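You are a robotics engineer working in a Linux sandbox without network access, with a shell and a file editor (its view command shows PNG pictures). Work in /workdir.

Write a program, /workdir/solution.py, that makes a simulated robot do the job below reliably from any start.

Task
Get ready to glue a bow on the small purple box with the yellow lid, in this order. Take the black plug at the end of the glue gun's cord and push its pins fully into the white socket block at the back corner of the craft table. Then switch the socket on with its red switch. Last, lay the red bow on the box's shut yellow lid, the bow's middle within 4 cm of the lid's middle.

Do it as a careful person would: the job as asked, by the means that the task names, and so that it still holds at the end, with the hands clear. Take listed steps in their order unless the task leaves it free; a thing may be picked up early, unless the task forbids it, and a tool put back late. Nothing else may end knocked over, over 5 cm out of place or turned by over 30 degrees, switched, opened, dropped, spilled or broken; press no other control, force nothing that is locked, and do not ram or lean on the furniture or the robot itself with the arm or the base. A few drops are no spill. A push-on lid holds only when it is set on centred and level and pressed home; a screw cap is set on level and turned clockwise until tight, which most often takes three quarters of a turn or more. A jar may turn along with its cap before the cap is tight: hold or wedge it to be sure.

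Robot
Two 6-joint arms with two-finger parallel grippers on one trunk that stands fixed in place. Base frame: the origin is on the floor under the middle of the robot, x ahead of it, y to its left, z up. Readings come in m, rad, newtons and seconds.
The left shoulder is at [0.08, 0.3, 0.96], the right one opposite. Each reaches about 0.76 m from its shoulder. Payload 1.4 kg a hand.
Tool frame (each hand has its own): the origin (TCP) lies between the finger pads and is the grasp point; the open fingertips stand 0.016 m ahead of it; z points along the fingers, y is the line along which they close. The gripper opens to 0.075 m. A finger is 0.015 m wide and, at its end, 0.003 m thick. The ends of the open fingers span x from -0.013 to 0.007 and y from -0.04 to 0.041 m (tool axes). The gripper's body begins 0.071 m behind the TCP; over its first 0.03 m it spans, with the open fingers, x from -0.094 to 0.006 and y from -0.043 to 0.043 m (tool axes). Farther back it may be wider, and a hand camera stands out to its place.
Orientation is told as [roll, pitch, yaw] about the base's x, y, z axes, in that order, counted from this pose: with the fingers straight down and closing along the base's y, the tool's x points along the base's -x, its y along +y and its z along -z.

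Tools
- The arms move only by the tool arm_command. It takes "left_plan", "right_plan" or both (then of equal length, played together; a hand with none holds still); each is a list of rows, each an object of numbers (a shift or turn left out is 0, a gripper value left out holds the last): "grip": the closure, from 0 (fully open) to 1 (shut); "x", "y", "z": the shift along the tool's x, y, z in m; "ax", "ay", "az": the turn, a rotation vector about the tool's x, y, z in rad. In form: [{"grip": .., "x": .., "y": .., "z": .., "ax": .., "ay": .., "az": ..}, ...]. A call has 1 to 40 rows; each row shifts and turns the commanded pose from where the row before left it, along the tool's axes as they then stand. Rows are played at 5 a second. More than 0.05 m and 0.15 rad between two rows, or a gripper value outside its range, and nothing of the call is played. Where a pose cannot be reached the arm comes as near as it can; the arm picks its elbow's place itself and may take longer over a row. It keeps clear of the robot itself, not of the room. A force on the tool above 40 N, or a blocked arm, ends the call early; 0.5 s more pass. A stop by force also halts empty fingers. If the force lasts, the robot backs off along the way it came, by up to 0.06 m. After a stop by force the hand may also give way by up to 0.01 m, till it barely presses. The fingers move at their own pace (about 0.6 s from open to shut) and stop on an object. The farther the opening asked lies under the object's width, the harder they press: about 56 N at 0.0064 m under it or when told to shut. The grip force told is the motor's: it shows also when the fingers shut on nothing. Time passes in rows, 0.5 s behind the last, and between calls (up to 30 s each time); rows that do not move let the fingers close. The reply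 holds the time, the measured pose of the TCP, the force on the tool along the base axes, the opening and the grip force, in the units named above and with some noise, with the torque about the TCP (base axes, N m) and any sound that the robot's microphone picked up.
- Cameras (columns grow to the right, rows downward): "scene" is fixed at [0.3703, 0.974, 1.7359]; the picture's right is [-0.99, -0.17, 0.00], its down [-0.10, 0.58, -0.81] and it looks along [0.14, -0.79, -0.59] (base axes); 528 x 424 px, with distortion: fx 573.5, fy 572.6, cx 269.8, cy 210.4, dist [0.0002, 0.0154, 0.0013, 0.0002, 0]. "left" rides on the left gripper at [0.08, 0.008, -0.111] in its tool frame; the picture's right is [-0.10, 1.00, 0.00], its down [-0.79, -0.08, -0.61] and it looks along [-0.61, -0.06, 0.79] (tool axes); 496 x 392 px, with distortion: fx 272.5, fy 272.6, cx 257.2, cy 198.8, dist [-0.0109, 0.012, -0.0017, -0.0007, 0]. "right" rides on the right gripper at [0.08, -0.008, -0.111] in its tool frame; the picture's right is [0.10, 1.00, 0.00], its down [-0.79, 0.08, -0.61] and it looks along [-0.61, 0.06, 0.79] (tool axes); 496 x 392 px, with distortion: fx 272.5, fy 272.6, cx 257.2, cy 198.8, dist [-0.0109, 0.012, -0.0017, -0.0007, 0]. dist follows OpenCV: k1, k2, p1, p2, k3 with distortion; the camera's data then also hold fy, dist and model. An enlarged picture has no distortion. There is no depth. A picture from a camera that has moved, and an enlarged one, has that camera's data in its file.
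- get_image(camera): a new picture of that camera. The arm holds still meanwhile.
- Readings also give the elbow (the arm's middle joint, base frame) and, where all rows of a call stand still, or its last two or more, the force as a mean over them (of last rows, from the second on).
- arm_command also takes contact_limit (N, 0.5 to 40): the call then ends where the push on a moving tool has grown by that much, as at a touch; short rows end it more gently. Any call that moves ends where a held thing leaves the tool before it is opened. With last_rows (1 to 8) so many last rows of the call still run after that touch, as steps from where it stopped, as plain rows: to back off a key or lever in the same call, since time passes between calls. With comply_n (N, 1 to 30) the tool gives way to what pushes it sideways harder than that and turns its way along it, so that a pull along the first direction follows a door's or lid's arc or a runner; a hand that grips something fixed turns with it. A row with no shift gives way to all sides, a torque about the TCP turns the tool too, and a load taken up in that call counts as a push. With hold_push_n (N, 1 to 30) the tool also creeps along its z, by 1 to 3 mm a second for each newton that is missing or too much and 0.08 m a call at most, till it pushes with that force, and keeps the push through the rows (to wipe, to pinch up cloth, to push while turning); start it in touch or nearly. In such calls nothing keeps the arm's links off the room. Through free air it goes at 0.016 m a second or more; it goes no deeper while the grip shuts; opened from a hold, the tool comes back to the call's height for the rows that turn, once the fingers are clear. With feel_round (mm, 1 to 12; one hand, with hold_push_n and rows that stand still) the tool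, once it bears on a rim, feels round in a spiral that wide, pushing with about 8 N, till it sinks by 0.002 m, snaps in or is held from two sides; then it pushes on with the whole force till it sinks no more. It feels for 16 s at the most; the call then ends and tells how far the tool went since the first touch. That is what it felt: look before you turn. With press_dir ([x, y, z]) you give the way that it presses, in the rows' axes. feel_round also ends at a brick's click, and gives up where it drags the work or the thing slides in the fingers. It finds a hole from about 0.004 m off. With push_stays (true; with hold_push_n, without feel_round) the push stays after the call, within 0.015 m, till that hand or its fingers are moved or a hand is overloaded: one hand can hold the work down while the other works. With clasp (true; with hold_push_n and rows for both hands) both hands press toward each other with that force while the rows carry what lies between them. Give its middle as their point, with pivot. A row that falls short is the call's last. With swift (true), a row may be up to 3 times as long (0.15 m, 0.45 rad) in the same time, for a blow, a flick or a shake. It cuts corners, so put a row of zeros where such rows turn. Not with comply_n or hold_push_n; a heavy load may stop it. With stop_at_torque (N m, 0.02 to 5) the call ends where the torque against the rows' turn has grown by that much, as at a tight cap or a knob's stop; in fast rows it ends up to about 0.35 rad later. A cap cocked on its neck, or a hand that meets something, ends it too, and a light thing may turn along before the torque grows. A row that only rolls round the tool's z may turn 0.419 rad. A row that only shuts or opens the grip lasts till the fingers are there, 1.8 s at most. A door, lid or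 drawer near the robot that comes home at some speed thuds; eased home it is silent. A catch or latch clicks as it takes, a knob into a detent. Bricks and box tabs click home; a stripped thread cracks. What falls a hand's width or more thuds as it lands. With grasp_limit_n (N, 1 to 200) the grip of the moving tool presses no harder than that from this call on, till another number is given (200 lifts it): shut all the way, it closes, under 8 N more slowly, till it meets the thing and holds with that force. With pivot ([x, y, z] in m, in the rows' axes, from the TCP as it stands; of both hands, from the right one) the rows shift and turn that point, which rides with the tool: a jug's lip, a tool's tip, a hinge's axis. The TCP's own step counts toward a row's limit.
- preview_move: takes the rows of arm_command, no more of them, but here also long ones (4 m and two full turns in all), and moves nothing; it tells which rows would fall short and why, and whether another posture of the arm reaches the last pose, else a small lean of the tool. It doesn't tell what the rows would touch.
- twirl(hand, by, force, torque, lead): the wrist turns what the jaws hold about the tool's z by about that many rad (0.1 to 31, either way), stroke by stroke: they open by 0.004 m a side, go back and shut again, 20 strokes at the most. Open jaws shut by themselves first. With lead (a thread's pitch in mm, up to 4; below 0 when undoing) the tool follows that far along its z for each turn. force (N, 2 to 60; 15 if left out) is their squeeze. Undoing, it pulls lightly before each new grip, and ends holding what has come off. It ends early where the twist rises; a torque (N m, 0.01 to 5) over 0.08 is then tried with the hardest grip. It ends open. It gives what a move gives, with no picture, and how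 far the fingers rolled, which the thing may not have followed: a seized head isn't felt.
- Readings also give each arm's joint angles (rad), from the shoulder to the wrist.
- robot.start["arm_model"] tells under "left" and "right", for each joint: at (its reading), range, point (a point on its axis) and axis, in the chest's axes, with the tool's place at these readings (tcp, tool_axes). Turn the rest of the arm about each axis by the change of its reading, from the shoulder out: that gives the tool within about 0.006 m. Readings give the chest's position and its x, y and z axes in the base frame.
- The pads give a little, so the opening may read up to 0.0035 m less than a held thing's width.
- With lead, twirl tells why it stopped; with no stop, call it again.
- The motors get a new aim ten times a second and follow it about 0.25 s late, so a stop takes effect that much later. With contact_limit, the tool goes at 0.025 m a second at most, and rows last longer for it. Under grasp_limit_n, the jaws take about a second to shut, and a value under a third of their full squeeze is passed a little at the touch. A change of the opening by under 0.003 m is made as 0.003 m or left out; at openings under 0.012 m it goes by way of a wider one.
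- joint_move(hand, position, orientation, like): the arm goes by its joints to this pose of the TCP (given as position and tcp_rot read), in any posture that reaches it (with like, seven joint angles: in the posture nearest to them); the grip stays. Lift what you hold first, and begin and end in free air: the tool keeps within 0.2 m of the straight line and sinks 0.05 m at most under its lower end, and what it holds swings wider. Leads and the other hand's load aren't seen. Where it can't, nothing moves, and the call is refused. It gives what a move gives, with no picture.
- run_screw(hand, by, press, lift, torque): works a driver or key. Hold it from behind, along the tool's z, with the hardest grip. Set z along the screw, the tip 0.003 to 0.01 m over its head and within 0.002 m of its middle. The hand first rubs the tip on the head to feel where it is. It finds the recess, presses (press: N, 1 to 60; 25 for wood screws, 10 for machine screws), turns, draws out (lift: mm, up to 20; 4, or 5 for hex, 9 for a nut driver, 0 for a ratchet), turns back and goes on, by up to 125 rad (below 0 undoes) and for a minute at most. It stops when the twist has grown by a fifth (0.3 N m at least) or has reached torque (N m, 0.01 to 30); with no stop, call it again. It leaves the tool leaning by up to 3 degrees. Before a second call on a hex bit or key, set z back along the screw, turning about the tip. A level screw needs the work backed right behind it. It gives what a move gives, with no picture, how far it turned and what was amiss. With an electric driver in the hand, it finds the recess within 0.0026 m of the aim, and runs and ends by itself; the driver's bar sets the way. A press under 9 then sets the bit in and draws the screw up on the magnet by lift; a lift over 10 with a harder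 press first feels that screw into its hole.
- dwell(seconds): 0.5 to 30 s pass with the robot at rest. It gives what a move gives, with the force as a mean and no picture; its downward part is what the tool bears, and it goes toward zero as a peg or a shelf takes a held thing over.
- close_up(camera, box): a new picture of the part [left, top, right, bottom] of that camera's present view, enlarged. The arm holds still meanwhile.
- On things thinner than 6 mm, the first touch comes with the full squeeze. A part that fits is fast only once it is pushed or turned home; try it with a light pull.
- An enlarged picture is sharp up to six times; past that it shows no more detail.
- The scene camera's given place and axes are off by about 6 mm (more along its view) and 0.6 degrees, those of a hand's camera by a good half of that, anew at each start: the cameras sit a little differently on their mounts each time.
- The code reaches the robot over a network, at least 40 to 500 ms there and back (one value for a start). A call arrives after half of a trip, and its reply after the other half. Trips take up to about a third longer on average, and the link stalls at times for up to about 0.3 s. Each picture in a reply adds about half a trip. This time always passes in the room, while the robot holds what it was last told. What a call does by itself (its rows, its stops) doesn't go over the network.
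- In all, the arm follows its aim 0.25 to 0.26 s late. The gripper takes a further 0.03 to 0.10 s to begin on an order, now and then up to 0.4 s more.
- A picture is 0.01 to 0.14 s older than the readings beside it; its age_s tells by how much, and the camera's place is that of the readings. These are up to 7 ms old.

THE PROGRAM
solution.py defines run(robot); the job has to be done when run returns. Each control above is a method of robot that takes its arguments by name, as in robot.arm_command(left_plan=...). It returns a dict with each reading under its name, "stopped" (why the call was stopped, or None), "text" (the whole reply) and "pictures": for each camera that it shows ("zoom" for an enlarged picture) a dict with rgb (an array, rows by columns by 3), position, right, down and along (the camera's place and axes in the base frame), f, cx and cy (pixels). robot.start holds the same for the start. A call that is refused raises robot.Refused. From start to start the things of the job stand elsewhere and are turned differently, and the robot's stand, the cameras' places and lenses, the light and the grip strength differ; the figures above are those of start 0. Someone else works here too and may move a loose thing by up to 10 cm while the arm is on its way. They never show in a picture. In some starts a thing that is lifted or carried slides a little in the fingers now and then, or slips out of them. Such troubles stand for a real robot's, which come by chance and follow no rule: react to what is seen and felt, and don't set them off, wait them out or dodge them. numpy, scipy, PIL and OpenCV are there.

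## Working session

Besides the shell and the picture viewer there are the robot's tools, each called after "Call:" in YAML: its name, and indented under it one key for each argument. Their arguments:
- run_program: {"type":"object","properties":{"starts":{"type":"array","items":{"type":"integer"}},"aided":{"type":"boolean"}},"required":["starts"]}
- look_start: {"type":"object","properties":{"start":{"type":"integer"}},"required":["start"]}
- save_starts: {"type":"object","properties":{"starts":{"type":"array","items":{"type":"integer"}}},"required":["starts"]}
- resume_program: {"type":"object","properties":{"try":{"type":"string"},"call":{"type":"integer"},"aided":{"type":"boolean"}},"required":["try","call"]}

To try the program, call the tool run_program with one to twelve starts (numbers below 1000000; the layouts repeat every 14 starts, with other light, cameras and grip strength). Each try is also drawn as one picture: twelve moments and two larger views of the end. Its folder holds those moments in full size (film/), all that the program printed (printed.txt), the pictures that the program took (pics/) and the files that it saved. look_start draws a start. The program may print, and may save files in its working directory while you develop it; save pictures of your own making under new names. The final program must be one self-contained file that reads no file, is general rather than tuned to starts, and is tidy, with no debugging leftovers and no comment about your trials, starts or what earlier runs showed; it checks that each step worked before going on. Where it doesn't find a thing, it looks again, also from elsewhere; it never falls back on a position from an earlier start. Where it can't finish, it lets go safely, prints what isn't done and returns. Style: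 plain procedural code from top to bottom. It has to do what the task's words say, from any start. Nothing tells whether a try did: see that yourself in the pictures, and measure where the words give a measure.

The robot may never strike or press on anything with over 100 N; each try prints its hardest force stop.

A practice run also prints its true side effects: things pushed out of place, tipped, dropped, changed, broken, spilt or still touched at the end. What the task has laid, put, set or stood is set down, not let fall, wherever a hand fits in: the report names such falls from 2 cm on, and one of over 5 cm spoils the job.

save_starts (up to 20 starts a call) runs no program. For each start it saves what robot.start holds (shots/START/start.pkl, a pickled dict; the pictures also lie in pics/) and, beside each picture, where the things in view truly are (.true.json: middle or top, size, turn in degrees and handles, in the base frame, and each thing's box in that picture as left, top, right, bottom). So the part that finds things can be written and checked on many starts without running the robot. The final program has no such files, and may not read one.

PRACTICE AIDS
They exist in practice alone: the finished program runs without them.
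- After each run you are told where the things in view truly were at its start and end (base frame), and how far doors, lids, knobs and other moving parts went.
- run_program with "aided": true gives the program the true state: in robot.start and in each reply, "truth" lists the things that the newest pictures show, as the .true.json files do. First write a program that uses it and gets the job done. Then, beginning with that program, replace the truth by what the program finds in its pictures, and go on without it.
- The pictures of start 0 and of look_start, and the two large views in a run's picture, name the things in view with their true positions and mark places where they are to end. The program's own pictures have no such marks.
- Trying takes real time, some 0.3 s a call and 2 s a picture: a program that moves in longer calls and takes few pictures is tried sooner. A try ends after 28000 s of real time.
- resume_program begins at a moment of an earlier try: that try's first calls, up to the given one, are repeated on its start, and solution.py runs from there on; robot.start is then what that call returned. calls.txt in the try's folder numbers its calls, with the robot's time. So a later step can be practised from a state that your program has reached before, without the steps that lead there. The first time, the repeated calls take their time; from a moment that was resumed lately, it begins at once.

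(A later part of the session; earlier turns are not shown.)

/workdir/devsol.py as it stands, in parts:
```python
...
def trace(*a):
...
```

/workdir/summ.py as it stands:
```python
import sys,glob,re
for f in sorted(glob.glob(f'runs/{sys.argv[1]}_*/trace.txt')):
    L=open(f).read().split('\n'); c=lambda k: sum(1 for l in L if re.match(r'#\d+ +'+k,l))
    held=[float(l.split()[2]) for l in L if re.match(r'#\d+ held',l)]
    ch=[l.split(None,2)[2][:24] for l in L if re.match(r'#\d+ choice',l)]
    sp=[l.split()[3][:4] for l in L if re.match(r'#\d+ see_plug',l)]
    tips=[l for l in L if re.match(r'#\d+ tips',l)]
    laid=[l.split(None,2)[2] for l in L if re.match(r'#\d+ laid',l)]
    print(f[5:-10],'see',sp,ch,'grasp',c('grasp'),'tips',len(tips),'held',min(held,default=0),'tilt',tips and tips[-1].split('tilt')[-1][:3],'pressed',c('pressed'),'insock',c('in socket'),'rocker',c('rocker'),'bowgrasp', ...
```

Call:
run_program:
  starts: [100,101,102,103,104,105,106,107,108,109]

```text
start 100: the program ran to its end; ended at 212 s after 140 calls; force stops 1, the hardest at 40 N; side effects: none; picture: runs/024_start100/film.png
truly, at the start (base frame, m): glue gun plug middle [0.391, 0.03, 0.841], turned -28.0 degrees; table socket middle [0.63, 0.35, 0.791], turned -90.0 degrees; socket switch middle [0.63, 0.282, 0.803], turned to -11.0 degrees (shut -11.0, open 11.0); bow middle [0.501, -0.23, 0.825], turned -4.0 degrees; keepsake box middle [0.444, -0.415, 0.882], turned 17.0 degrees; ink pad middle [0.365, -0.2, 0.827], turned -93.0 degrees; rubber stamp middle [0.37, -0.1, 0.851], turned -82.0 degrees; stick-on gem middle [0.495, -0.13, 0.825], turned -90.0 degrees; backing card middle [0.495, -0.107, 0.82], turned -90.0 degrees; stick-on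 gem middle [0.495, -0.085, 0.825], turned -90.0 degrees; hot glue stick middle [0.49, 0.47, 0.867], slid to 0.0 (shut 0.0, open 0.049); top craft chest drawer middle [0.452, -0.18, 0.697], slid to 0.0 (shut 0.0, open 0.353); keepsake box lid middle [0.445, -0.419, 0.948], turned to -0.0 degrees (shut 0.0, open 110.0); glue gun cord middle [0.216, 0.315, 0.776]; glue gun middle [0.49, 0.554, 0.815], turned 90.0 degrees; sponge middle [0.62, -0.12, 0.836]
truly, at the end (base frame, m): glue gun plug middle [0.63, 0.35, 0.805], turned 90.0 degrees; table socket middle [0.63, 0.35, 0.791], turned -90.0 degrees; socket switch middle [0.63, 0.282, 0.803], turned to 11.0 degrees (shut -11.0, open 11.0); bow middle [0.445, -0.413, 0.956], turned -14.0 degrees; keepsake box middle [0.444, -0.414, 0.882], turned 17.0 degrees; keepsake box lid middle [0.446, -0.418, 0.948], turned to -0.0 degrees (shut 0.0, open 110.0); hot glue stick middle [0.49, 0.47, 0.867], slid to 0.0 (shut 0.0, open 0.049); ink pad middle [0.365, -0.2, 0.827], turned -93.0 degrees; glue gun cord middle [0.366, 0.353, 0.773]; glue gun middle [0.49, 0.554, 0.815], turned 90.0 degrees; rubber stamp middle [0.37, -0.1, 0.851], turned -82.0 degrees; stick-on gem middle [0.495, -0.13, 0.825], turned -90.0 degrees; backing card middle [0.495, -0.107, 0.82], turned -90.0 degrees; stick-on gem middle [0.495, -0.085, 0.825], turned -90.0 degrees; dial middle [0.67, -0.23, 0.868], turned to 0.0 degrees (shut 0.0, open 355.0); paint bottle middle [0.648, -0.225, 1.336], turned -90.0 degrees
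truly, parts that move: socket switch turns from -11 (shut) to 11 (open) degrees: -11 at the start, -11 to 11 on the way, 11 at the end; hot glue stick slides from 0 (shut) to 49 (open) mm: 0 at the start, 0 to 0 on the way, 0 at the end; top craft chest drawer slides from 0 (shut) to 353 (open) mm: 0 at the start, 0 to 0 on the way, 0 at the end; keepsake box lid turns from 0 (shut) to 110 (open) degrees: -0 at the start, -0 to -0 on the way, -0 at the end; dial turns from 0 (shut) to 355 (open) degrees: 0 at the start, 0 to 0 on the way, 0 at the end
All done.

start 101: the program ran to its end; ended at 195 s after 149 calls; force stops 0; side effects: none; picture: runs/024_start101/film.png
truly, at the start (base frame, m): glue gun plug middle [0.435, 0.149, 0.841], turned -28.0 degrees; table socket middle [0.63, 0.35, 0.791], turned -90.0 degrees; socket switch middle [0.63, 0.282, 0.803], turned to -11.0 degrees (shut -11.0, open 11.0); bow middle [0.426, -0.208, 0.825], turned 95.0 degrees; keepsake box middle [0.38, -0.451, 0.882], turned 125.0 degrees; ink pad middle [0.365, -0.2, 0.827], turned -93.0 degrees; stick-on gem middle [0.495, -0.13, 0.825], turned -90.0 degrees; keepsake box drawer middle [0.395, -0.441, 0.842], slid to 0.0 (shut 0.0, open 0.095); dial middle [0.67, -0.23, 0.868], turned to 0.0 degrees (shut 0.0, open 355.0); kitchen timer middle [0.67, -0.23, 0.837], turned -90.0 degrees; hot glue stick middle [0.49, 0.47, 0.867], slid to 0.0 (shut 0.0, open 0.049); backing card middle [0.495, -0.107, 0.82], turned -90.0 degrees; keepsake box lid middle [0.383, -0.449, 0.948], turned to -0.0 degrees (shut 0.0, open 110.0); glue gun cord middle [0.227, 0.362, 0.778]; top craft chest drawer middle [0.452, -0.18, 0.697], slid to 0.0 (shut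 0.0, open 0.353); sponge middle [0.62, -0.12, 0.836]
truly, at the end (base frame, m): glue gun plug middle [0.63, 0.35, 0.805], turned -90.0 degrees; table socket middle [0.63, 0.35, 0.791], turned -90.0 degrees; socket switch middle [0.63, 0.282, 0.803], turned to 11.0 degrees (shut -11.0, open 11.0); bow middle [0.387, -0.461, 0.956], turned -28.0 degrees; keepsake box middle [0.379, -0.454, 0.882], turned 125.0 degrees; keepsake box lid middle [0.382, -0.451, 0.948], turned to -0.0 degrees (shut 0.0, open 110.0); keepsake box drawer middle [0.394, -0.443, 0.842], slid to 0.0003 (shut 0.0, open 0.095); hot glue stick middle [0.49, 0.47, 0.867], slid to 0.0 (shut 0.0, open 0.049); ink pad middle [0.365, -0.2, 0.827], turned -93.0 degrees; glue gun cord middle [0.313, 0.437, 0.768]; rubber stamp middle [0.37, -0.1, 0.851], turned -82.0 degrees; glue gun middle [0.49, 0.554, 0.815], turned 90.0 degrees; stick-on gem middle [0.495, -0.13, 0.825], turned -90.0 degrees; backing card middle [0.495, -0.107, 0.82], turned -90.0 degrees; stick-on gem middle [0.495, -0.085, 0.825], turned -90.0 degrees; dial middle [0.67, -0.23, 0.868], turned to 0.0 degrees (shut 0.0, open 355.0)
truly, parts that move: socket switch turns from -11 (shut) to 11 (open) degrees: -11 at the start, -11 to 11 on the way, 11 at the end; keepsake box drawer slides from 0 (shut) to 95 (open) mm: 0 at the start, 0 to 0.3 on the way, 0.3 at the end; dial turns from 0 (shut) to 355 (open) degrees: 0 at the start, 0 to 0 on the way, 0 at the end; hot glue stick slides from 0 (shut) to 49 (open) mm: 0 at the start, 0 to 0 on the way, 0 at the end; keepsake box lid turns from 0 (shut) to 110 (open) degrees: -0 at the start, -0 to -0 on the way, -0 at the end; top craft chest drawer slides from 0 (shut) to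 353 (open) mm: 0 at the start, 0 to 0 on the way, 0 at the end; small spray bottle trigger turns from 0 (shut) to 20 (open) degrees: -0 at the start, -0 to -0 on the way, -0 at the end
All done.

start 102: the program ran to its end; ended at 158 s after 134 calls; force stops 0; side effects: none; picture: runs/024_start102/film.png
truly, at the start (base frame, m): glue gun plug middle [0.479, 0.118, 0.841], turned 74.0 degrees; table socket middle [0.68, 0.4, 0.791], turned -90.0 degrees; socket switch middle [0.68, 0.332, 0.803], turned to -11.0 degrees (shut -11.0, open 11.0); bow middle [0.621, -0.223, 0.825], turned -55.0 degrees; keepsake box middle [0.499, -0.423, 0.882], turned -98.0 degrees; glue gun cord middle [0.35, 0.386, 0.778]; ink pad middle [0.415, -0.15, 0.827], turned -93.0 degrees; keepsake box drawer middle [0.481, -0.42, 0.842], slid to 0.0 (shut 0.0, open 0.095); keepsake box lid middle [0.495, -0.422, 0.948], turned to -0.0 degrees (shut 0.0, open 110.0); hot glue stick middle [0.54, 0.52, 0.867], slid to 0.0 (shut 0.0, open 0.049); rubber stamp middle [0.42, -0.05, 0.851], turned -82.0 degrees; glue gun middle [0.54, 0.604, 0.815], turned 90.0 degrees; top craft chest drawer middle [0.502, -0.13, 0.697], slid to 0.0 (shut 0.0, open 0.353); stick-on gem middle [0.545, -0.08, 0.825], turned -90.0 degrees; bead jar lid middle [0.72, 0.17, 0.909], turned -90.0 degrees; bead jar middle [0.72, 0.17, 0.866], turned -90.0 degrees
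truly, at the end (base frame, m): glue gun plug middle [0.68, 0.4, 0.805], turned 90.0 degrees; table socket middle [0.68, 0.4, 0.791], turned -90.0 degrees; socket switch middle [0.68, 0.332, 0.803], turned to 11.0 degrees (shut -11.0, open 11.0); bow middle [0.506, -0.43, 0.956], turned -51.0 degrees; keepsake box middle [0.506, -0.421, 0.882], turned -99.0 degrees; keepsake box lid middle [0.502, -0.42, 0.948], turned to -0.0 degrees (shut 0.0, open 110.0); keepsake box drawer middle [0.488, -0.418, 0.842], slid to 0.0004 (shut 0.0, open 0.095); ink pad middle [0.415, -0.15, 0.827], turned -93.0 degrees; hot glue stick middle [0.54, 0.52, 0.867], slid to 0.0 (shut 0.0, open 0.049); glue gun cord middle [0.429, 0.47, 0.768]; rubber stamp middle [0.42, -0.05, 0.851], turned -82.0 degrees; glue gun middle [0.54, 0.604, 0.815], turned 90.0 degrees; stick-on gem middle [0.545, -0.08, 0.825], turned -90.0 degrees; backing card middle [0.545, -0.057, 0.82], turned -90.0 degrees
truly, parts that move: socket switch turns from -11 (shut) to 11 (open) degrees: -11 at the start, -11 to 11 on the way, 11 at the end; keepsake box drawer slides from 0 (shut) to 95 (open) mm: 0 at the start, 0 to 0.4 on the way, 0.4 at the end; keepsake box lid turns from 0 (shut) to 110 (open) degrees: -0 at the start, -0 to -0 on the way, -0 at the end; hot glue stick slides from 0 (shut) to 49 (open) mm: 0 at the start, 0 to 0 on the way, 0 at the end; top craft chest drawer slides from 0 (shut) to 353 (open) mm: 0 at the start, 0 to 0 on the way, 0 at the end; small spray bottle trigger turns from 0 (shut) to 20 (open) degrees: -0 at the start, -0 to -0 on the way, -0 at the end; dial turns from 0 (shut) to 355 (open) degrees: 0 at the start, 0 to 0 on the way, 0 at the end
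All done.

start 103: the program ran to its end; ended at 168 s after 127 calls; force stops 0; side effects: none; picture: runs/024_start103/film.png
truly, at the start (base frame, m): glue gun plug middle [0.445, 0.138, 0.841], turned 163.0 degrees; table socket middle [0.63, 0.35, 0.791], turned -90.0 degrees; socket switch middle [0.63, 0.282, 0.803], turned to -11.0 degrees (shut -11.0, open 11.0); bow middle [0.51, -0.214, 0.825], turned 48.0 degrees; keepsake box middle [0.438, -0.476, 0.882], turned -108.0 degrees; ink pad middle [0.365, -0.2, 0.827], turned -93.0 degrees; stick-on gem middle [0.495, -0.13, 0.825], turned -90.0 degrees; glue gun cord middle [0.27, 0.37, 0.769]; dial middle [0.67, -0.23, 0.868], turned to 0.0 degrees (shut 0.0, open 355.0); keepsake box drawer middle [0.421, -0.47, 0.842], slid to 0.0 (shut 0.0, open 0.095); kitchen timer middle [0.67, -0.23, 0.837], turned -90.0 degrees; hot glue stick middle [0.49, 0.47, 0.867], slid to 0.0 (shut 0.0, open 0.049); keepsake box lid middle [0.434, -0.475, 0.948], turned to -0.0 degrees (shut 0.0, open 110.0); backing card middle [0.495, -0.107, 0.82], turned -90.0 degrees; top craft chest drawer middle [0.452, -0.18, 0.697], slid to 0.0 (shut 0.0, open 0.353); sponge middle [0.62, -0.12, 0.836]
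truly, at the end (base frame, m): glue gun plug middle [0.63, 0.35, 0.805], turned -90.0 degrees; table socket middle [0.63, 0.35, 0.791], turned -90.0 degrees; socket switch middle [0.63, 0.282, 0.803], turned to 11.0 degrees (shut -11.0, open 11.0); bow middle [0.428, -0.476, 0.956], turned -62.0 degrees; keepsake box middle [0.436, -0.477, 0.882], turned -108.0 degrees; keepsake box lid middle [0.432, -0.476, 0.948], turned to -0.0 degrees (shut 0.0, open 110.0); keepsake box drawer middle [0.419, -0.472, 0.842], slid to 0.0 (shut 0.0, open 0.095); hot glue stick middle [0.49, 0.47, 0.867], slid to 0.0 (shut 0.0, open 0.049); ink pad middle [0.365, -0.2, 0.827], turned -93.0 degrees; glue gun cord middle [0.293, 0.387, 0.765]; glue gun middle [0.49, 0.554, 0.815], turned 90.0 degrees; rubber stamp middle [0.37, -0.1, 0.851], turned -82.0 degrees; stick-on gem middle [0.495, -0.13, 0.825], turned -90.0 degrees; backing card middle [0.495, -0.107, 0.82], turned -90.0 degrees; stick-on gem middle [0.495, -0.085, 0.825], turned -90.0 degrees; dial middle [0.67, -0.23, 0.868], turned to 0.0 degrees (shut 0.0, open 355.0)
truly, parts that move: socket switch turns from -11 (shut) to 11 (open) degrees: -11 at the start, -11 to 11 on the way, 11 at the end; dial turns from 0 (shut) to 355 (open) degrees: 0 at the start, 0 to 0 on the way, 0 at the end; keepsake box drawer slides from 0 (shut) to 95 (open) mm: 0 at the start, 0 to 0 on the way, 0 at the end; hot glue stick slides from 0 (shut) to 49 (open) mm: 0 at the start, 0 to 0 on the way, 0 at the end; keepsake box lid turns from 0 (shut) to 110 (open) degrees: -0 at the start, -0 to -0 on the way, -0 at the end; top craft chest drawer slides from 0 (shut) to 353 (open) mm: 0 at the start, 0 to 0 on the way, 0 at the end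; small spray bottle trigger turns from 0 (shut) to 20 (open) degrees: -0 at the start, -0 to -0 on the way, -0 at the end
All done.

start 104: the program ran to its end; ended at 163 s after 134 calls; force stops 0; side effects: none; picture: runs/024_start104/film.png
truly, at the start (base frame, m): glue gun plug middle [0.431, 0.054, 0.841], turned -124.0 degrees; table socket middle [0.58, 0.35, 0.791], turned -90.0 degrees; socket switch middle [0.58, 0.282, 0.803], turned to -11.0 degrees (shut -11.0, open 11.0); bow middle [0.397, -0.238, 0.825], turned 121.0 degrees; keepsake box middle [0.411, -0.443, 0.882], turned 170.0 degrees; keepsake box drawer middle [0.414, -0.425, 0.842], slid to 0.0 (shut 0.0, open 0.095); ink pad middle [0.315, -0.2, 0.827], turned -93.0 degrees; keepsake box lid middle [0.412, -0.439, 0.948], turned to -0.0 degrees (shut 0.0, open 110.0); hot glue stick middle [0.44, 0.47, 0.867], slid to 0.0 (shut 0.0, open 0.049); stick-on gem middle [0.445, -0.13, 0.825], turned -90.0 degrees; backing card middle [0.445, -0.107, 0.82], turned -90.0 degrees; top craft chest drawer middle [0.402, -0.18, 0.697], slid to 0.0 (shut 0.0, open 0.353); rubber stamp middle [0.32, -0.1, 0.851], turned -82.0 degrees; glue gun cord middle [0.217, 0.35, 0.776]; stick-on gem middle [0.445, -0.085, 0.825], turned -90.0 degrees; dial middle [0.62, -0.23, 0.868], turned to 0.0 degrees (shut 0.0, open 355.0)
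truly, at the end (base frame, m): glue gun plug middle [0.58, 0.35, 0.805], turned -90.0 degrees; table socket middle [0.58, 0.35, 0.791], turned -90.0 degrees; socket switch middle [0.58, 0.282, 0.803], turned to 11.0 degrees (shut -11.0, open 11.0); bow middle [0.414, -0.443, 0.956], turned 156.0 degrees; keepsake box middle [0.411, -0.443, 0.882], turned 171.0 degrees; keepsake box lid middle [0.412, -0.44, 0.948], turned to -0.0 degrees (shut 0.0, open 110.0); hot glue stick middle [0.44, 0.47, 0.867], slid to 0.0 (shut 0.0, open 0.049); keepsake box drawer middle [0.414, -0.426, 0.842], slid to 0.0001 (shut 0.0, open 0.095); ink pad middle [0.315, -0.2, 0.827], turned -93.0 degrees; glue gun cord middle [0.253, 0.414, 0.768]; glue gun middle [0.44, 0.554, 0.815], turned 90.0 degrees; rubber stamp middle [0.32, -0.1, 0.851], turned -82.0 degrees; stick-on gem middle [0.445, -0.13, 0.825], turned -90.0 degrees; backing card middle [0.445, -0.107, 0.82], turned -90.0 degrees; dial middle [0.62, -0.23, 0.868], turned to 0.0 degrees (shut 0.0, open 355.0); paint bottle middle [0.598, -0.225, 1.336], turned -90.0 degrees
truly, parts that move: socket switch turns from -11 (shut) to 11 (open) degrees: -11 at the start, -11 to 11 on the way, 11 at the end; keepsake box drawer slides from 0 (shut) to 95 (open) mm: 0 at the start, 0 to 0.1 on the way, 0.1 at the end; keepsake box lid turns from 0 (shut) to 110 (open) degrees: -0 at the start, -0 to -0 on the way, -0 at the end; hot glue stick slides from 0 (shut) to 49 (open) mm: 0 at the start, 0 to 0 on the way, 0 at the end; top craft chest drawer slides from 0 (shut) to 353 (open) mm: 0 at the start, 0 to 0 on the way, 0 at the end; dial turns from 0 (shut) to 355 (open) degrees: 0 at the start, 0 to 0 on the way, 0 at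 the end; small spray bottle trigger turns from 0 (shut) to 20 (open) degrees: -0 at the start, -0 to -0 on the way, -0 at the end
All done.

start 105: the program ran to its end; ended at 477 s after 296 calls; force stops 0; side effects: none; picture: runs/024_start105/film.png
truly, at the start (base frame, m): glue gun plug middle [0.535, 0.14, 0.841], turned 154.0 degrees; table socket middle [0.68, 0.4, 0.791], turned -90.0 degrees; socket switch middle [0.68, 0.332, 0.803], turned to -11.0 degrees (shut -11.0, open 11.0); bow middle [0.426, -0.27, 0.825], turned -45.0 degrees; keepsake box middle [0.624, -0.43, 0.882], turned -82.0 degrees; ink pad middle [0.415, -0.15, 0.827], turned -93.0 degrees; glue gun cord middle [0.335, 0.409, 0.775]; keepsake box drawer middle [0.606, -0.433, 0.842], slid to 0.0 (shut 0.0, open 0.095); rubber stamp middle [0.42, -0.05, 0.851], turned -82.0 degrees; keepsake box lid middle [0.62, -0.431, 0.948], turned to -0.0 degrees (shut 0.0, open 110.0); hot glue stick middle [0.54, 0.52, 0.867], slid to 0.0 (shut 0.0, open 0.049); stick-on gem middle [0.545, -0.08, 0.825], turned -90.0 degrees; top craft chest drawer middle [0.502, -0.13, 0.697], slid to 0.0 (shut 0.0, open 0.353); backing card middle [0.545, -0.057, 0.82], turned -90.0 degrees; stick-on gem middle [0.545, -0.035, 0.825], turned -90.0 degrees; glue gun middle [0.54, 0.604, 0.815], turned 90.0 degrees
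truly, at the end (base frame, m): glue gun plug middle [0.68, 0.4, 0.805], turned 90.0 degrees; table socket middle [0.68, 0.4, 0.791], turned -90.0 degrees; socket switch middle [0.68, 0.332, 0.803], turned to 11.0 degrees (shut -11.0, open 11.0); bow middle [0.618, -0.432, 0.956], turned -36.0 degrees; keepsake box middle [0.62, -0.43, 0.882], turned -82.0 degrees; keepsake box lid middle [0.616, -0.431, 0.948], turned to -0.0 degrees (shut 0.0, open 110.0); ink pad middle [0.415, -0.15, 0.827], turned -93.0 degrees; glue gun cord middle [0.445, 0.476, 0.771]; keepsake box drawer middle [0.602, -0.433, 0.842], slid to 0.0001 (shut 0.0, open 0.095); rubber stamp middle [0.42, -0.05, 0.851], turned -82.0 degrees; stick-on gem middle [0.545, -0.08, 0.825], turned -90.0 degrees; backing card middle [0.545, -0.057, 0.82], turned -90.0 degrees
truly, parts that move: socket switch turns from -11 (shut) to 11 (open) degrees: -11 at the start, -11 to 11 on the way, 11 at the end; keepsake box drawer slides from 0 (shut) to 95 (open) mm: 0 at the start, 0 to 0.1 on the way, 0.1 at the end; keepsake box lid turns from 0 (shut) to 110 (open) degrees: -0 at the start, -0 to -0 on the way, -0 at the end; hot glue stick slides from 0 (shut) to 49 (open) mm: 0 at the start, 0 to 0 on the way, 0 at the end; top craft chest drawer slides from 0 (shut) to 353 (open) mm: 0 at the start, 0 to 0 on the way, 0 at the end; dial turns from 0 (shut) to 355 (open) degrees: 0 at the start, 0 to 0 on the way, 0 at the end; small spray bottle trigger turns from 0 (shut) to 20 (open) degrees: -0 at the start, -0 to -0 on the way, -0 at the end
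All done.

start 106: the program ran to its end; ended at 223 s after 162 calls; force stops 0; side effects: none; picture: runs/024_start106/film.png
truly, at the start (base frame, m): glue gun plug middle [0.424, 0.13, 0.841], turned -133.0 degrees; table socket middle [0.68, 0.35, 0.791], turned -90.0 degrees; socket switch middle [0.68, 0.282, 0.803], turned to -11.0 degrees (shut -11.0, open 11.0); bow middle [0.636, -0.24, 0.825], turned -74.0 degrees; keepsake box middle [0.502, -0.421, 0.882], turned -98.0 degrees; ink pad middle [0.415, -0.2, 0.827], turned -93.0 degrees; glue gun cord middle [0.275, 0.386, 0.772]; keepsake box drawer middle [0.484, -0.419, 0.842], slid to 0.0 (shut 0.0, open 0.095); hot glue stick middle [0.54, 0.47, 0.867], slid to 0.0 (shut 0.0, open 0.049); keepsake box lid middle [0.498, -0.42, 0.948], turned to -0.0 degrees (shut 0.0, open 110.0); rubber stamp middle [0.42, -0.1, 0.851], turned -82.0 degrees; glue gun middle [0.54, 0.554, 0.815], turned 90.0 degrees; glue gun trigger middle [0.54, 0.547, 0.807], turned to -0.0 degrees (shut 0.0, open 24.0); top craft chest drawer middle [0.502, -0.18, 0.697], slid to 0.0 (shut 0.0, open 0.353); stick-on gem middle [0.545, -0.13, 0.825], turned -90.0 degrees; backing card middle [0.545, -0.107, 0.82], turned -90.0 degrees
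truly, at the end (base frame, m): glue gun plug middle [0.68, 0.35, 0.805], turned -90.0 degrees; table socket middle [0.68, 0.35, 0.791], turned -90.0 degrees; socket switch middle [0.68, 0.282, 0.803], turned to 11.0 degrees (shut -11.0, open 11.0); bow middle [0.514, -0.438, 0.956], turned -55.0 degrees; keepsake box middle [0.503, -0.422, 0.882], turned -98.0 degrees; keepsake box lid middle [0.499, -0.422, 0.948], turned to -0.0 degrees (shut 0.0, open 110.0); keepsake box drawer middle [0.485, -0.42, 0.842], slid to 0.0 (shut 0.0, open 0.095); ink pad middle [0.415, -0.2, 0.827], turned -93.0 degrees; glue gun cord middle [0.359, 0.418, 0.767]; hot glue stick middle [0.54, 0.47, 0.867], slid to 0.0 (shut 0.0, open 0.049); rubber stamp middle [0.42, -0.1, 0.851], turned -82.0 degrees; glue gun middle [0.54, 0.554, 0.815], turned 90.0 degrees; glue gun trigger middle [0.54, 0.547, 0.807], turned to -0.0 degrees (shut 0.0, open 24.0); stick-on gem middle [0.545, -0.13, 0.825], turned -90.0 degrees; backing card middle [0.545, -0.107, 0.82], turned -90.0 degrees; stick-on gem middle [0.545, -0.085, 0.825], turned -90.0 degrees
truly, parts that move: socket switch turns from -11 (shut) to 11 (open) degrees: -11 at the start, -11 to 11 on the way, 11 at the end; keepsake box drawer slides from 0 (shut) to 95 (open) mm: 0 at the start, 0 to 0 on the way, 0 at the end; hot glue stick slides from 0 (shut) to 49 (open) mm: 0 at the start, 0 to 0 on the way, 0 at the end; keepsake box lid turns from 0 (shut) to 110 (open) degrees: -0 at the start, -0 to -0 on the way, -0 at the end; glue gun trigger turns from 0 (shut) to 24 (open) degrees: -0 at the start, -0 to -0 on the way, -0 at the end; top craft chest drawer slides from 0 (shut) to 353 (open) mm: 0 at the start, 0 to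 0 on the way, 0 at the end; small spray bottle trigger turns from 0 (shut) to 20 (open) degrees: -0 at the start, -0 to -0 on the way, -0 at the end; dial turns from 0 (shut) to 355 (open) degrees: 0 at the start, 0 to 0 on the way, 0 at the end
All done.

start 107: the program ran to its end; ended at 176 s after 143 calls; force stops 0; side effects: none; picture: runs/024_start107/film.png
truly, at the start (base frame, m): glue gun plug middle [0.425, 0.114, 0.841], turned 54.0 degrees; table socket middle [0.63, 0.35, 0.791], turned -90.0 degrees; socket switch middle [0.63, 0.282, 0.803], turned to -11.0 degrees (shut -11.0, open 11.0); bow middle [0.479, -0.18, 0.825], turned -8.0 degrees; keepsake box middle [0.471, -0.418, 0.882], turned -15.0 degrees; ink pad middle [0.365, -0.2, 0.827], turned -93.0 degrees; rubber stamp middle [0.37, -0.1, 0.851], turned -82.0 degrees; glue gun cord middle [0.304, 0.347, 0.777]; stick-on gem middle [0.495, -0.13, 0.825], turned -90.0 degrees; backing card middle [0.495, -0.107, 0.82], turned -90.0 degrees; stick-on gem middle [0.495, -0.085, 0.825], turned -90.0 degrees; hot glue stick middle [0.49, 0.47, 0.867], slid to 0.0 (shut 0.0, open 0.049); top craft chest drawer middle [0.452, -0.18, 0.697], slid to 0.0 (shut 0.0, open 0.353); keepsake box lid middle [0.47, -0.422, 0.948], turned to -0.0 degrees (shut 0.0, open 110.0); glue gun middle [0.49, 0.554, 0.815], turned 90.0 degrees; sponge middle [0.62, -0.12, 0.836]
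truly, at the end (base frame, m): glue gun plug middle [0.63, 0.35, 0.805], turned 90.0 degrees; table socket middle [0.63, 0.35, 0.791], turned -90.0 degrees; socket switch middle [0.63, 0.282, 0.803], turned to 11.0 degrees (shut -11.0, open 11.0); bow middle [0.467, -0.421, 0.956], turned -19.0 degrees; keepsake box middle [0.471, -0.418, 0.882], turned -15.0 degrees; keepsake box lid middle [0.47, -0.422, 0.948], turned to -0.0 degrees (shut 0.0, open 110.0); hot glue stick middle [0.49, 0.47, 0.867], slid to 0.0 (shut 0.0, open 0.049); ink pad middle [0.365, -0.2, 0.827], turned -93.0 degrees; glue gun cord middle [0.378, 0.419, 0.768]; rubber stamp middle [0.37, -0.1, 0.851], turned -82.0 degrees; glue gun middle [0.49, 0.554, 0.815], turned 90.0 degrees; stick-on gem middle [0.496, -0.132, 0.825], turned -90.0 degrees; backing card middle [0.496, -0.109, 0.82], turned -90.0 degrees; stick-on gem middle [0.496, -0.087, 0.825], turned -90.0 degrees; dial middle [0.67, -0.23, 0.868], turned to 0.0 degrees (shut 0.0, open 355.0); paint bottle middle [0.648, -0.225, 1.336], turned -90.0 degrees
truly, parts that move: socket switch turns from -11 (shut) to 11 (open) degrees: -11 at the start, -11 to 11 on the way, 11 at the end; hot glue stick slides from 0 (shut) to 49 (open) mm: 0 at the start, 0 to 0 on the way, 0 at the end; top craft chest drawer slides from 0 (shut) to 353 (open) mm: 0 at the start, 0 to 0 on the way, 0 at the end; keepsake box lid turns from 0 (shut) to 110 (open) degrees: -0 at the start, -0 to -0 on the way, -0 at the end; dial turns from 0 (shut) to 355 (open) degrees: 0 at the start, 0 to 0 on the way, 0 at the end
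All done.

start 108: the program ran to its end; ended at 178 s after 153 calls; force stops 1, the hardest at 40 N; side effects: none; picture: runs/024_start108/film.png
truly, at the start (base frame, m): glue gun plug middle [0.523, 0.078, 0.841], turned -108.0 degrees; table socket middle [0.58, 0.4, 0.791], turned -90.0 degrees; socket switch middle [0.58, 0.332, 0.803], turned to -11.0 degrees (shut -11.0, open 11.0); bow middle [0.53, -0.151, 0.825], turned -10.0 degrees; keepsake box middle [0.589, -0.394, 0.882], turned -74.0 degrees; ink pad middle [0.315, -0.15, 0.827], turned -93.0 degrees; glue gun cord middle [0.245, 0.378, 0.781]; keepsake box drawer middle [0.572, -0.399, 0.842], slid to 0.0 (shut 0.0, open 0.095); keepsake box lid middle [0.585, -0.395, 0.948], turned to -0.0 degrees (shut 0.0, open 110.0); hot glue stick middle [0.44, 0.52, 0.867], slid to 0.0 (shut 0.0, open 0.049); stick-on gem middle [0.445, -0.08, 0.825], turned -90.0 degrees; top craft chest drawer middle [0.402, -0.13, 0.697], slid to 0.0 (shut 0.0, open 0.353); dial middle [0.62, -0.18, 0.868], turned to 0.0 degrees (shut 0.0, open 355.0); backing card middle [0.445, -0.057, 0.82], turned -90.0 degrees; bead jar lid middle [0.62, 0.17, 0.909], turned -90.0 degrees; kitchen timer middle [0.62, -0.18, 0.837], turned -90.0 degrees
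truly, at the end (base frame, m): glue gun plug middle [0.58, 0.4, 0.805], turned -90.0 degrees; table socket middle [0.58, 0.4, 0.791], turned -90.0 degrees; socket switch middle [0.58, 0.332, 0.803], turned to 11.0 degrees (shut -11.0, open 11.0); bow middle [0.597, -0.391, 0.956], turned -27.0 degrees; keepsake box middle [0.592, -0.389, 0.882], turned -74.0 degrees; hot glue stick middle [0.44, 0.52, 0.867], slid to 0.0 (shut 0.0, open 0.049); keepsake box lid middle [0.588, -0.39, 0.948], turned to -0.0 degrees (shut 0.0, open 110.0); ink pad middle [0.315, -0.15, 0.827], turned -93.0 degrees; glue gun cord middle [0.246, 0.458, 0.767]; keepsake box drawer middle [0.574, -0.394, 0.842], slid to 0.0003 (shut 0.0, open 0.095); glue gun middle [0.44, 0.604, 0.815], turned 90.0 degrees; bead jar lid middle [0.62, 0.17, 0.909], turned -90.0 degrees; rubber stamp middle [0.32, -0.05, 0.851], turned -82.0 degrees; paint bottle middle [0.569, 0.194, 1.336], turned -84.0 degrees; stick-on gem middle [0.445, -0.08, 0.825], turned -90.0 degrees; dial middle [0.62, -0.18, 0.868], turned to 0.0 degrees (shut 0.0, open 355.0)
truly, parts that move: socket switch turns from -11 (shut) to 11 (open) degrees: -11 at the start, -11 to 11 on the way, 11 at the end; keepsake box drawer slides from 0 (shut) to 95 (open) mm: 0 at the start, 0 to 0.3 on the way, 0.3 at the end; keepsake box lid turns from 0 (shut) to 110 (open) degrees: -0 at the start, -0 to -0 on the way, -0 at the end; hot glue stick slides from 0 (shut) to 49 (open) mm: 0 at the start, 0 to 0 on the way, 0 at the end; top craft chest drawer slides from 0 (shut) to 353 (open) mm: 0 at the start, 0 to 0 on the way, 0 at the end; dial turns from 0 (shut) to 355 (open) degrees: 0 at the start, 0 to 0 on the way, 0 at the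 end
All done.

start 109: the program ran to its end; ended at 196 s after 158 calls; force stops 1, the hardest at 40 N; side effects: none; picture: runs/024_start109/film.png
truly, at the start (base frame, m): glue gun plug middle [0.537, 0.111, 0.841], turned 43.0 degrees; table socket middle [0.63, 0.35, 0.791], turned -90.0 degrees; socket switch middle [0.63, 0.282, 0.803], turned to -11.0 degrees (shut -11.0, open 11.0); bow middle [0.537, -0.234, 0.825], turned -78.0 degrees; keepsake box middle [0.501, -0.416, 0.882], turned 112.0 degrees; ink pad middle [0.365, -0.2, 0.827], turned -93.0 degrees; rubber stamp middle [0.37, -0.1, 0.851], turned -82.0 degrees; stick-on gem middle [0.495, -0.13, 0.825], turned -90.0 degrees; glue gun cord middle [0.314, 0.202, 0.788]; backing card middle [0.495, -0.107, 0.82], turned -90.0 degrees; stick-on gem middle [0.495, -0.085, 0.825], turned -90.0 degrees; hot glue stick middle [0.49, 0.47, 0.867], slid to 0.0 (shut 0.0, open 0.049); top craft chest drawer middle [0.452, -0.18, 0.697], slid to 0.0 (shut 0.0, open 0.353); keepsake box drawer middle [0.518, -0.409, 0.842], slid to 0.0 (shut 0.0, open 0.095); keepsake box lid middle [0.505, -0.415, 0.948], turned to -0.0 degrees (shut 0.0, open 110.0); glue gun middle [0.49, 0.554, 0.815], turned 90.0 degrees
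truly, at the end (base frame, m): glue gun plug middle [0.63, 0.35, 0.805], turned 90.0 degrees; table socket middle [0.63, 0.35, 0.791], turned -90.0 degrees; socket switch middle [0.63, 0.282, 0.803], turned to 11.0 degrees (shut -11.0, open 11.0); bow middle [0.509, -0.426, 0.956], turned -24.0 degrees; keepsake box middle [0.501, -0.419, 0.882], turned 112.0 degrees; keepsake box lid middle [0.504, -0.418, 0.948], turned to -0.0 degrees (shut 0.0, open 110.0); hot glue stick middle [0.49, 0.47, 0.867], slid to 0.0 (shut 0.0, open 0.049); ink pad middle [0.365, -0.2, 0.827], turned -93.0 degrees; glue gun cord middle [0.391, 0.29, 0.795]; keepsake box drawer middle [0.517, -0.412, 0.842], slid to 0.0002 (shut 0.0, open 0.095); rubber stamp middle [0.37, -0.1, 0.851], turned -82.0 degrees; glue gun middle [0.49, 0.554, 0.815], turned 90.0 degrees; stick-on gem middle [0.495, -0.13, 0.825], turned -90.0 degrees; backing card middle [0.495, -0.107, 0.82], turned -90.0 degrees; stick-on gem middle [0.495, -0.085, 0.825], turned -90.0 degrees; dial middle [0.67, -0.23, 0.868], turned to 0.0 degrees (shut 0.0, open 355.0)
truly, parts that move: socket switch turns from -11 (shut) to 11 (open) degrees: -11 at the start, -11 to 11 on the way, 11 at the end; hot glue stick slides from 0 (shut) to 49 (open) mm: 0 at the start, 0 to 0 on the way, 0 at the end; top craft chest drawer slides from 0 (shut) to 353 (open) mm: 0 at the start, 0 to 0 on the way, 0 at the end; keepsake box drawer slides from 0 (shut) to 95 (open) mm: 0 at the start, 0 to 0.2 on the way, 0.2 at the end; keepsake box lid turns from 0 (shut) to 110 (open) degrees: -0 at the start, -0 to -0 on the way, -0 at the end; small spray bottle trigger turns from 0 (shut) to 20 (open) degrees: -0 at the start, -0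 to -0 on the way, -0 at the end; dial turns from 0 (shut) to 355 (open) degrees: 0 at the start, 0 to 0 on the way, 0 at the end
All done.
```

```bash
cd /workdir; python3 summ.py 024 | sed 's/tilt[^p]*//' | cut -c1-330; grep "^cam" runs/024_start100/trace.txt | sed -n '1p;2p;5p;12p;20p;40p;44p'; grep -vE "^cam|ring" runs/024_start105/trace.txt | sed -n '/choice/,/in socket/p' | grep -v held | sed 's/ true None//; s/ None//' | cut -c1-130 | head -60
```

```text
024_start100 see ['0.89', '0.79', '0.79'] ['180 36 None'] grasp 7 tips 12 held 0.75 pressed 1 insock 1 rocker 2 bowgrasp 1 bowerr 3 lid 4 stops [('#66', 'l', 'F')] ['[-4.3 3.2 7.0] True'] ['snap', 'click']
024_start101 see ['0.12', '0.30', '0.23', '0.44', '0.40', '0.40', '0.93', '0.94'] ['0 36 None'] grasp 7 tips 11 held 0.7 pressed 1 insock 1 rocker 2 bowgrasp 1 bowerr 3 lid 4 stops [('#73', 'l', 'B')] ['[2.2 -7.1 7.0] True'] ['snap', 'click']
024_start102 see ['0.94', '0.94'] ['180 42 None'] grasp 3 tips 10 held 0.76 pressed 1 insock 1 rocker 2 bowgrasp 1 bowerr 4 lid 4 stops [('#53', 'l', 'B')] ['[-0.2 -9.3 7.0] True'] ['snap', 'click']
024_start103 see ['0.93', '0.94'] ['0 36 None'] grasp 5 tips 10 held 0.64 pressed 1 insock 1 rocker 2 bowgrasp 1 bowerr 3 lid 4 stops [('#57', 'l', 'B')] ['[-7.7 0.9 7.0] True'] ['snap', 'click']
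024_start104 see ['0.93', '0.92'] ['0 36 None'] grasp 5 tips 11 held 0.72 pressed 1 insock 1 rocker 2 bowgrasp 1 bowerr 3 lid 4 stops [('#60', 'l', 'B')] ['[-1.3 -1.2 7.0] True'] ['snap', 'click']
024_start105 see ['0.93', '0.95', '0.26', '0.26', '0.94', '0.92', '0.29', '0.35', '0.93', '0.95', '0.93', '0.90', '0.91', '0.95'] ['180 48 None', '0 -30 (array([0.5374, 0.', '180 48 None', '180 48 None', '180 48 None'] grasp 19 tips 14 held 0.57 pressed 2 insock 1 rocker 2 bowgrasp 2 bowerr 4 lid 5 stops [('#32', 'l', 'ng left t
024_start106 see ['0.93', '0.93'] ['0 42 None'] grasp 6 tips 12 held 0.68 pressed 1 insock 1 rocker 2 bowgrasp 1 bowerr 5 lid 4 stops [('#63', 'l', 'B')] ['[10.4 -15.9 7.0] True'] ['snap', 'click']
024_start107 see ['0.90', '0.90'] ['180 36 None'] grasp 6 tips 12 held 0.71 pressed 1 insock 1 rocker 2 bowgrasp 1 bowerr 3 lid 4 stops [('#64', 'l', 'B')] ['[-9.2 0.8 7.0] True'] ['snap', 'click']
024_start108 see ['0.92', '0.92'] ['0 36 None'] grasp 3 tips 10 held 0.67 pressed 1 insock 1 rocker 2 bowgrasp 1 bowerr 4 lid 6 stops [('#54', 'l', 'B'), ('#76', 'r', 'F'), ('#119', 'r', 'B')] ['[4.0 -4.1 7.0] True'] ['snap', 'click']
024_start109 see ['0.93', '0.95'] ['180 36 None'] grasp 7 tips 17 held 0.81 pressed 1 insock 1 rocker 2 bowgrasp 1 bowerr 4 lid 4 stops [('#76', 'l', 'B'), ('#118', 'r', 'F')] ['[2.2 -6.9 7.0] True'] ['snap', 'click']
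cam right [  79.7475   -7.7926 -110.7836]
cam left [  81.3238    8.0216 -111.2309]
cam left [  80.2154    6.4963 -110.7083]
cam left [  80.6787    8.5142 -111.5844]
cam left [  80.9478    8.125  -111.7026]
#21 choice 180 48
#26 grasp 0.070 0.870 [19.7 19.0 -55.3] [2.4 2.1 2.8] [0.537 0.145 0.858]
#28 grasp 0.035 0.930 [12.1 10.7 -29.1] [1.2 0.7 1.3] [0.538 0.146 0.858]
#30 grasp 0.000 0.870 [-0.519 0.159 0.442] [0.427 0.567 0.283] [0.538 0.144 0.857]
#31 gap 0.035 60.200
#37 see_plug 4 0.260 [0.142 -0.363 0.816] -179.990 -2.732
#37 see_plug 12 0.260 [0.142 -0.363 0.816] -179.990 -2.732
#38 see_plug 4 0.940 [0.527 0.115 0.862] -206.352 1.361
#42 see_plug 4 0.920 [0.529 0.139 0.856] -203.845 3.498
#42 choice 0 -30 (array([0.5374, 0.1494, 0.864 ]), np.float64(-133.84488776366123))
#47 grasp 0.070 0.930 [16.2 12.5 -55.7] [1.8 1.2 1.4] [0.532 0.139 0.858]
#49 grasp 0.035 0.920 [11.3 8.7 -31.2] [1.7 0.3 0.6] [0.534 0.139 0.860]
#51 grasp 0.000 0.930 [-1.4 -1.7 -0.2] [0.7 1.2 0.1] [0.533 0.137 0.858]
#52 gap 0.035 60.000
#67 down [24.6 19.7 15.1 9.8 7.4 4.4 0.7 -0.8 -1.0 -0.8 -1.1 -1.3 -1.3]
#72 see_plug 4 0.290 [0.116 -0.129 0.811] -352.494 1.528
#72 see_plug 12 0.350 [0.139 -0.087 0.880] -262.095 44.115
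#73 see_plug 4 0.930 [0.532 0.124 0.861] -220.589 2.897
#77 see_plug 4 0.950 [0.534 0.148 0.855] -218.264 4.472
#77 choice 180 48
#81 grasp 0.070 0.860 [21.9 22.2 -61.3] [1.4 -0.7 -0.3] [0.537 0.146 0.857]
#83 grasp 0.035 0.840 [12.0 15.4 -33.7] [0.340 -0.360 0.629] [0.537 0.147 0.856]
#85 grasp 0.000 0.920 [1.6 -1.1 1.6] [-0.338 -0.267 -0.012] [0.536 0.145 0.855]
#86 gap 0.035 60.200
#90 tips [-11.5 -3.6 50.2] [-1.4 16.3 -0.1] lag [-8.2 22.6 -30.1 -2.1 -11.3 -8.6]
#104 down [26.2 20.5 15.1 13.4 10.1 7.5 5.6 5.3 5.2 4.9 5.0 4.6]
#109 see_plug 4 0.930 [0.528 0.125 0.858] -223.828 -16.572
#113 see_plug 4 0.900 [0.527 0.150 0.853] -220.726 -15.770
#113 choice 180 48
#118 grasp 0.070 0.940 [14.1 12.7 -67.3] [0.834 -0.245 -0.667] [0.529 0.148 0.855]
#120 grasp 0.035 0.910 [7.6 8.9 -40.1] [0.219 0.423 0.102] [0.529 0.148 0.854]
#122 grasp 0.000 0.950 [0.5 -2.5 1.3] [-0.312 -0.105 0.002] [0.529 0.147 0.854]
#124 grasp 0.000 0.960 [1.1 -2.9 4.3] [-0.406 -0.455 -0.264] [0.529 0.146 0.854]
#126 grasp 0.000 0.970 [-1.3 -1.9 2.6] [-0.482 -0.453 -0.221] [0.529 0.145 0.854]
#127 gap 0.035 59.800
#131 tips [-17.6 1.1 50.3] [-0.3 16.9 0.6] lag [-3.6 10.8 -17.2 -4.1 -13.0 -5.9]
#148 down [20.9 19.9 19.0 16.2 14.5 11.3 6.9 5.5 2.8 1.3 1.2 1.0 0.8 0.6 0.4]
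#158 see_plug 4 0.910 [0.524 0.149 0.852] -224.637 -16.275
#161 see_plug 4 0.950 [0.525 0.144 0.852] -224.528 -16.046
#161 choice 180 48
#166 grasp 0.070 0.950 [14.5 10.8 -59.4] [0.334 -0.870 -1.118] [0.525 0.141 0.855]
#168 grasp 0.035 0.900 [8.1 10.7 -37.8] [0.613 0.595 0.281] [0.526 0.143 0.855]
#170 grasp 0.000 0.950 [0.6 -2.8 2.7] [-0.393 -0.070 0.212] [0.526 0.141 0.854]
#172 grasp 0.000 0.940 [1.3 -3.2 4.6] [-0.571 -0.483 -0.057] [0.526 0.140 0.854]
#174 grasp 0.000 0.940 [-0.9 -2.2 0.8] [-0.495 -0.188 0.278] [0.525 0.139 0.854]
#175 gap 0.035 60.000
#179 tips [-6.5 -0.8 50.0] [-0.5 1.8 0.4] lag [-5.8 -6.0 10.0 -16.9 -9.7 -7.2]
#181 tips [-4.0 0.1 21.1] [-0.168 0.640 0.396] lag [-3.1 3.9 11.2 -20.9 -9.4 -8.1]
#183 tips [-2.6 0.5 15.5] [-0.073 0.570 0.221] lag [-2.9 3.7 9.0 -18.3 -12.0 -10.4]
#185 tips [-2.6 0.1 10.9] [-0.080 0.714 -0.408] lag [-1.6 6.3 5.1 -18.5 -5.4 -3.8]
#187 tips [-2.1 0.3 7.9] [-0.098 0.697 -0.512] lag [-2.5 5.0 8.7 -23.6 -6.4 -1.9]
#189 tips [-1.9 0.4 5.4] [0.021 0.502 -0.366] lag [-1.6 8.8 2.3 -18.8 -3.6 1.2]
#191 tips [-1.3 0.3 0.4] [-0.044 0.510 -0.396] lag [-1.5 3.1 10.1 -26.6 -3.4 4.3]
#193 tips [-0.464 0.483 0.448] [0.001 0.386 -0.525] lag [-1.4 7.0 9.6 -26.7 -1.5 5.4]
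#195 tips [0.244 0.774 -1.059] [-0.033 0.257 -0.552] lag [-1.6 8.0 8.2 -21.2 -3.2 4.6]
#197 tips [0.8 0.6 -2.3] [-0.085 0.057 -0.477] lag [-1.0 9.0 9.6 -20.6 -0.6 4.6]
#199 tips [0.8 0.1 -3.2] [-0.198 0.023 -0.768] lag [-2.4 10.2 11.6 -21.4 -3.1 2.0]
#201 tips [1.8 -0.1 -13.6] [-0.333 0.406 -0.528] lag [0.4 -20.1 3.7 9.6 -1.4 -6.7]
#202 stop left stopped in row 11 (left hand): the arm was blocked; the commanded pose is now the measured one
#202 pressed 35 False
```

```bash
cd /workdir && grep -E "stop|text|bow grasp|gap|laid|down" runs/024_start105/trace.txt | cut -c1-200 | tail -22; grep -E "^#(90|131|179) held" runs/024_start105/trace.txt; python3 - <<'EOF'
import re,glob,numpy as np
for r in ('021','022','024'):
    X=[]
    for f in glob.glob(f'runs/{r}_*/trace.txt'):
        L=[l for l in open(f) if re.match(r'#\d+ ring',l)]
        X+=[[float(v) for v in l.rsplit('[',1)[1].strip(']\n').split()] for l in L[3:9]]
    print(r,np.median(np.abs(X),0))
EOF
grep -B1 -A1 "^cam left" runs/024_start102/trace.txt | grep -E "^cam" | head -14; grep -E "^#(7[0-9]|11[0-9]|12[0-2]) " runs/024_start108/trace.txt | cut -c1-170
```

```text
#31 gap 0.035 60.200
#32 stop left stopped in row 3 (left hand): the held thing left the tool; the commanded pose is now the measured one
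#52 gap 0.035 60.000
#67 down [24.6 19.7 15.1 9.8 7.4 4.4 0.7 -0.8 -1.0 -0.8 -1.1 -1.3 -1.3]
#86 gap 0.035 60.200
#104 down [26.2 20.5 15.1 13.4 10.1 7.5 5.6 5.3 5.2 4.9 5.0 4.6]
#127 gap 0.035 59.800
#148 down [20.9 19.9 19.0 16.2 14.5 11.3 6.9 5.5 2.8 1.3 1.2 1.0 0.8 0.6 0.4]
#175 gap 0.035 60.000
#202 stop left stopped in row 11 (left hand): the arm was blocked; the commanded pose is now the measured one
#203    text: ['heard: snap']
#203 stop left stopped in row 10 (left hand): the arm was blocked; the commanded pose is now the measured one
#217    text: ['heard: click']
#226 laid None False
#231 bow grasp -44.368 0 15
#243 laid None False
#248 bow grasp -56.856 0 15
#263 down [10.3 6.6 5.5 5.4 5.2 5.0 4.9 4.7]
#266 gap 0.019 12.800
#288 down [20.9 20.5 20.4 19.7 19.4 18.4 15.1 13.1 8.1 6.8 1.5 1.2 0.8 0.6 0.4 0.2 -0.1]
#295 laid [-2.2 -0.8 7.0] True
#90 held 0.570 [2.8 0.1 15.8] [-0.9 14.8 -0.1] -132.000
#131 held 0.890 [5.7 0.4 9.8] [0.2 15.2 0.4] -132.000
#179 held 0.900 [3.7 0.3 8.1] [-0.182 0.013 0.355] -132.000
021 [0.242 0.21  0.208]
022 [0.156  0.2275 0.2615]
024 [0.156 0.38  0.213]
cam left [  80.7455    6.9221 -111.1563]
cam left [  79.9534    6.9589 -110.9846]
cam left [  80.03      7.0272 -111.0806]
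cam left [  79.9129    6.6242 -111.0252]
cam left [  79.8232    6.7349 -111.0392]
cam left [  79.8546    6.5687 -111.1026]
cam left [  80.2087    6.9607 -110.8833]
cam left [  80.0865    6.7231 -110.9375]
cam left [  79.8654    6.6765 -110.8377]
cam left [  79.8636    7.4147 -111.0359]
cam left [  80.2198    6.7516 -111.0529]
cam left [  80.1802    7.5913 -111.1606]
cam left [  80.1068    6.6576 -111.1926]
cam left [  80.2535    6.8463 -111.0453]
#71 rocker [-11.5 23.3 -8.4 13.2] raised -1.075 None
#75 see_lid 0.783 {'at': array([ 0.576, -0.4  ,  0.951]), 'heading': 105} None
#76    text: ['the right forearm leant on something, up to 15 N']
#76 stop right stopped in row 7 (right hand): the force on the tool passed its limit at 40 N (the readings are from after the stop); the commanded pose is now the measure
#77 see_lid 1.231 {'at': array([ 0.572, -0.38 ,  0.951]), 'heading': 99} None
#77 fit_lid 77 [20.0 17.0 20.0 20.0] [-3.4 -0.3 -3.1] [-15.4 32.8 8.6]
#77 lid {'at': array([ 0.5882, -0.4028,  0.951 ]), 'heading': 99} [-3.4 -0.3 -3.1] [0.0 0.0 10.5]
#77 see_bow 0 None
#77 laid None False
#79   red [0.536 -0.153 0.827] 0.057 0.020 9.650 170.319
#79 see_bow 1 None
#114 down [12.8 11.5 10.2 6.4 4.6 3.1 1.8 0.6 0.4 0.2 0.1 -0.2 -0.3]
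#115 touched [0.530 -0.152 0.820] [0.528 -0.153 0.827]
#116   red [0.526 -0.153 0.827] 0.057 0.020 9.980 163.024
#116 see_bow 1 None
#116 bow error [-3.7 -1.3 0.1]
#117 gap 0.018 16.800
#119    text: ['the right forearm leant on something, up to 12 N']
#119 stop right stopped in row 3 (right hand): the arm was blocked; the commanded pose is now the measured one
#120 see_lid 0.900 {'at': array([ 0.548, -0.392,  0.951]), 'heading': 99} None
#120 fit_lid 50 [20.0 8.0 2.0 20.0] [-0.7 -1.1 -1.3] [-11.8 19.9 0.9]
#120 lid {'at': array([ 0.5596, -0.4087,  0.951 ]), 'heading': 99} [-4.1 -1.4 -4.4] [0.0 0.0 4.9]
```

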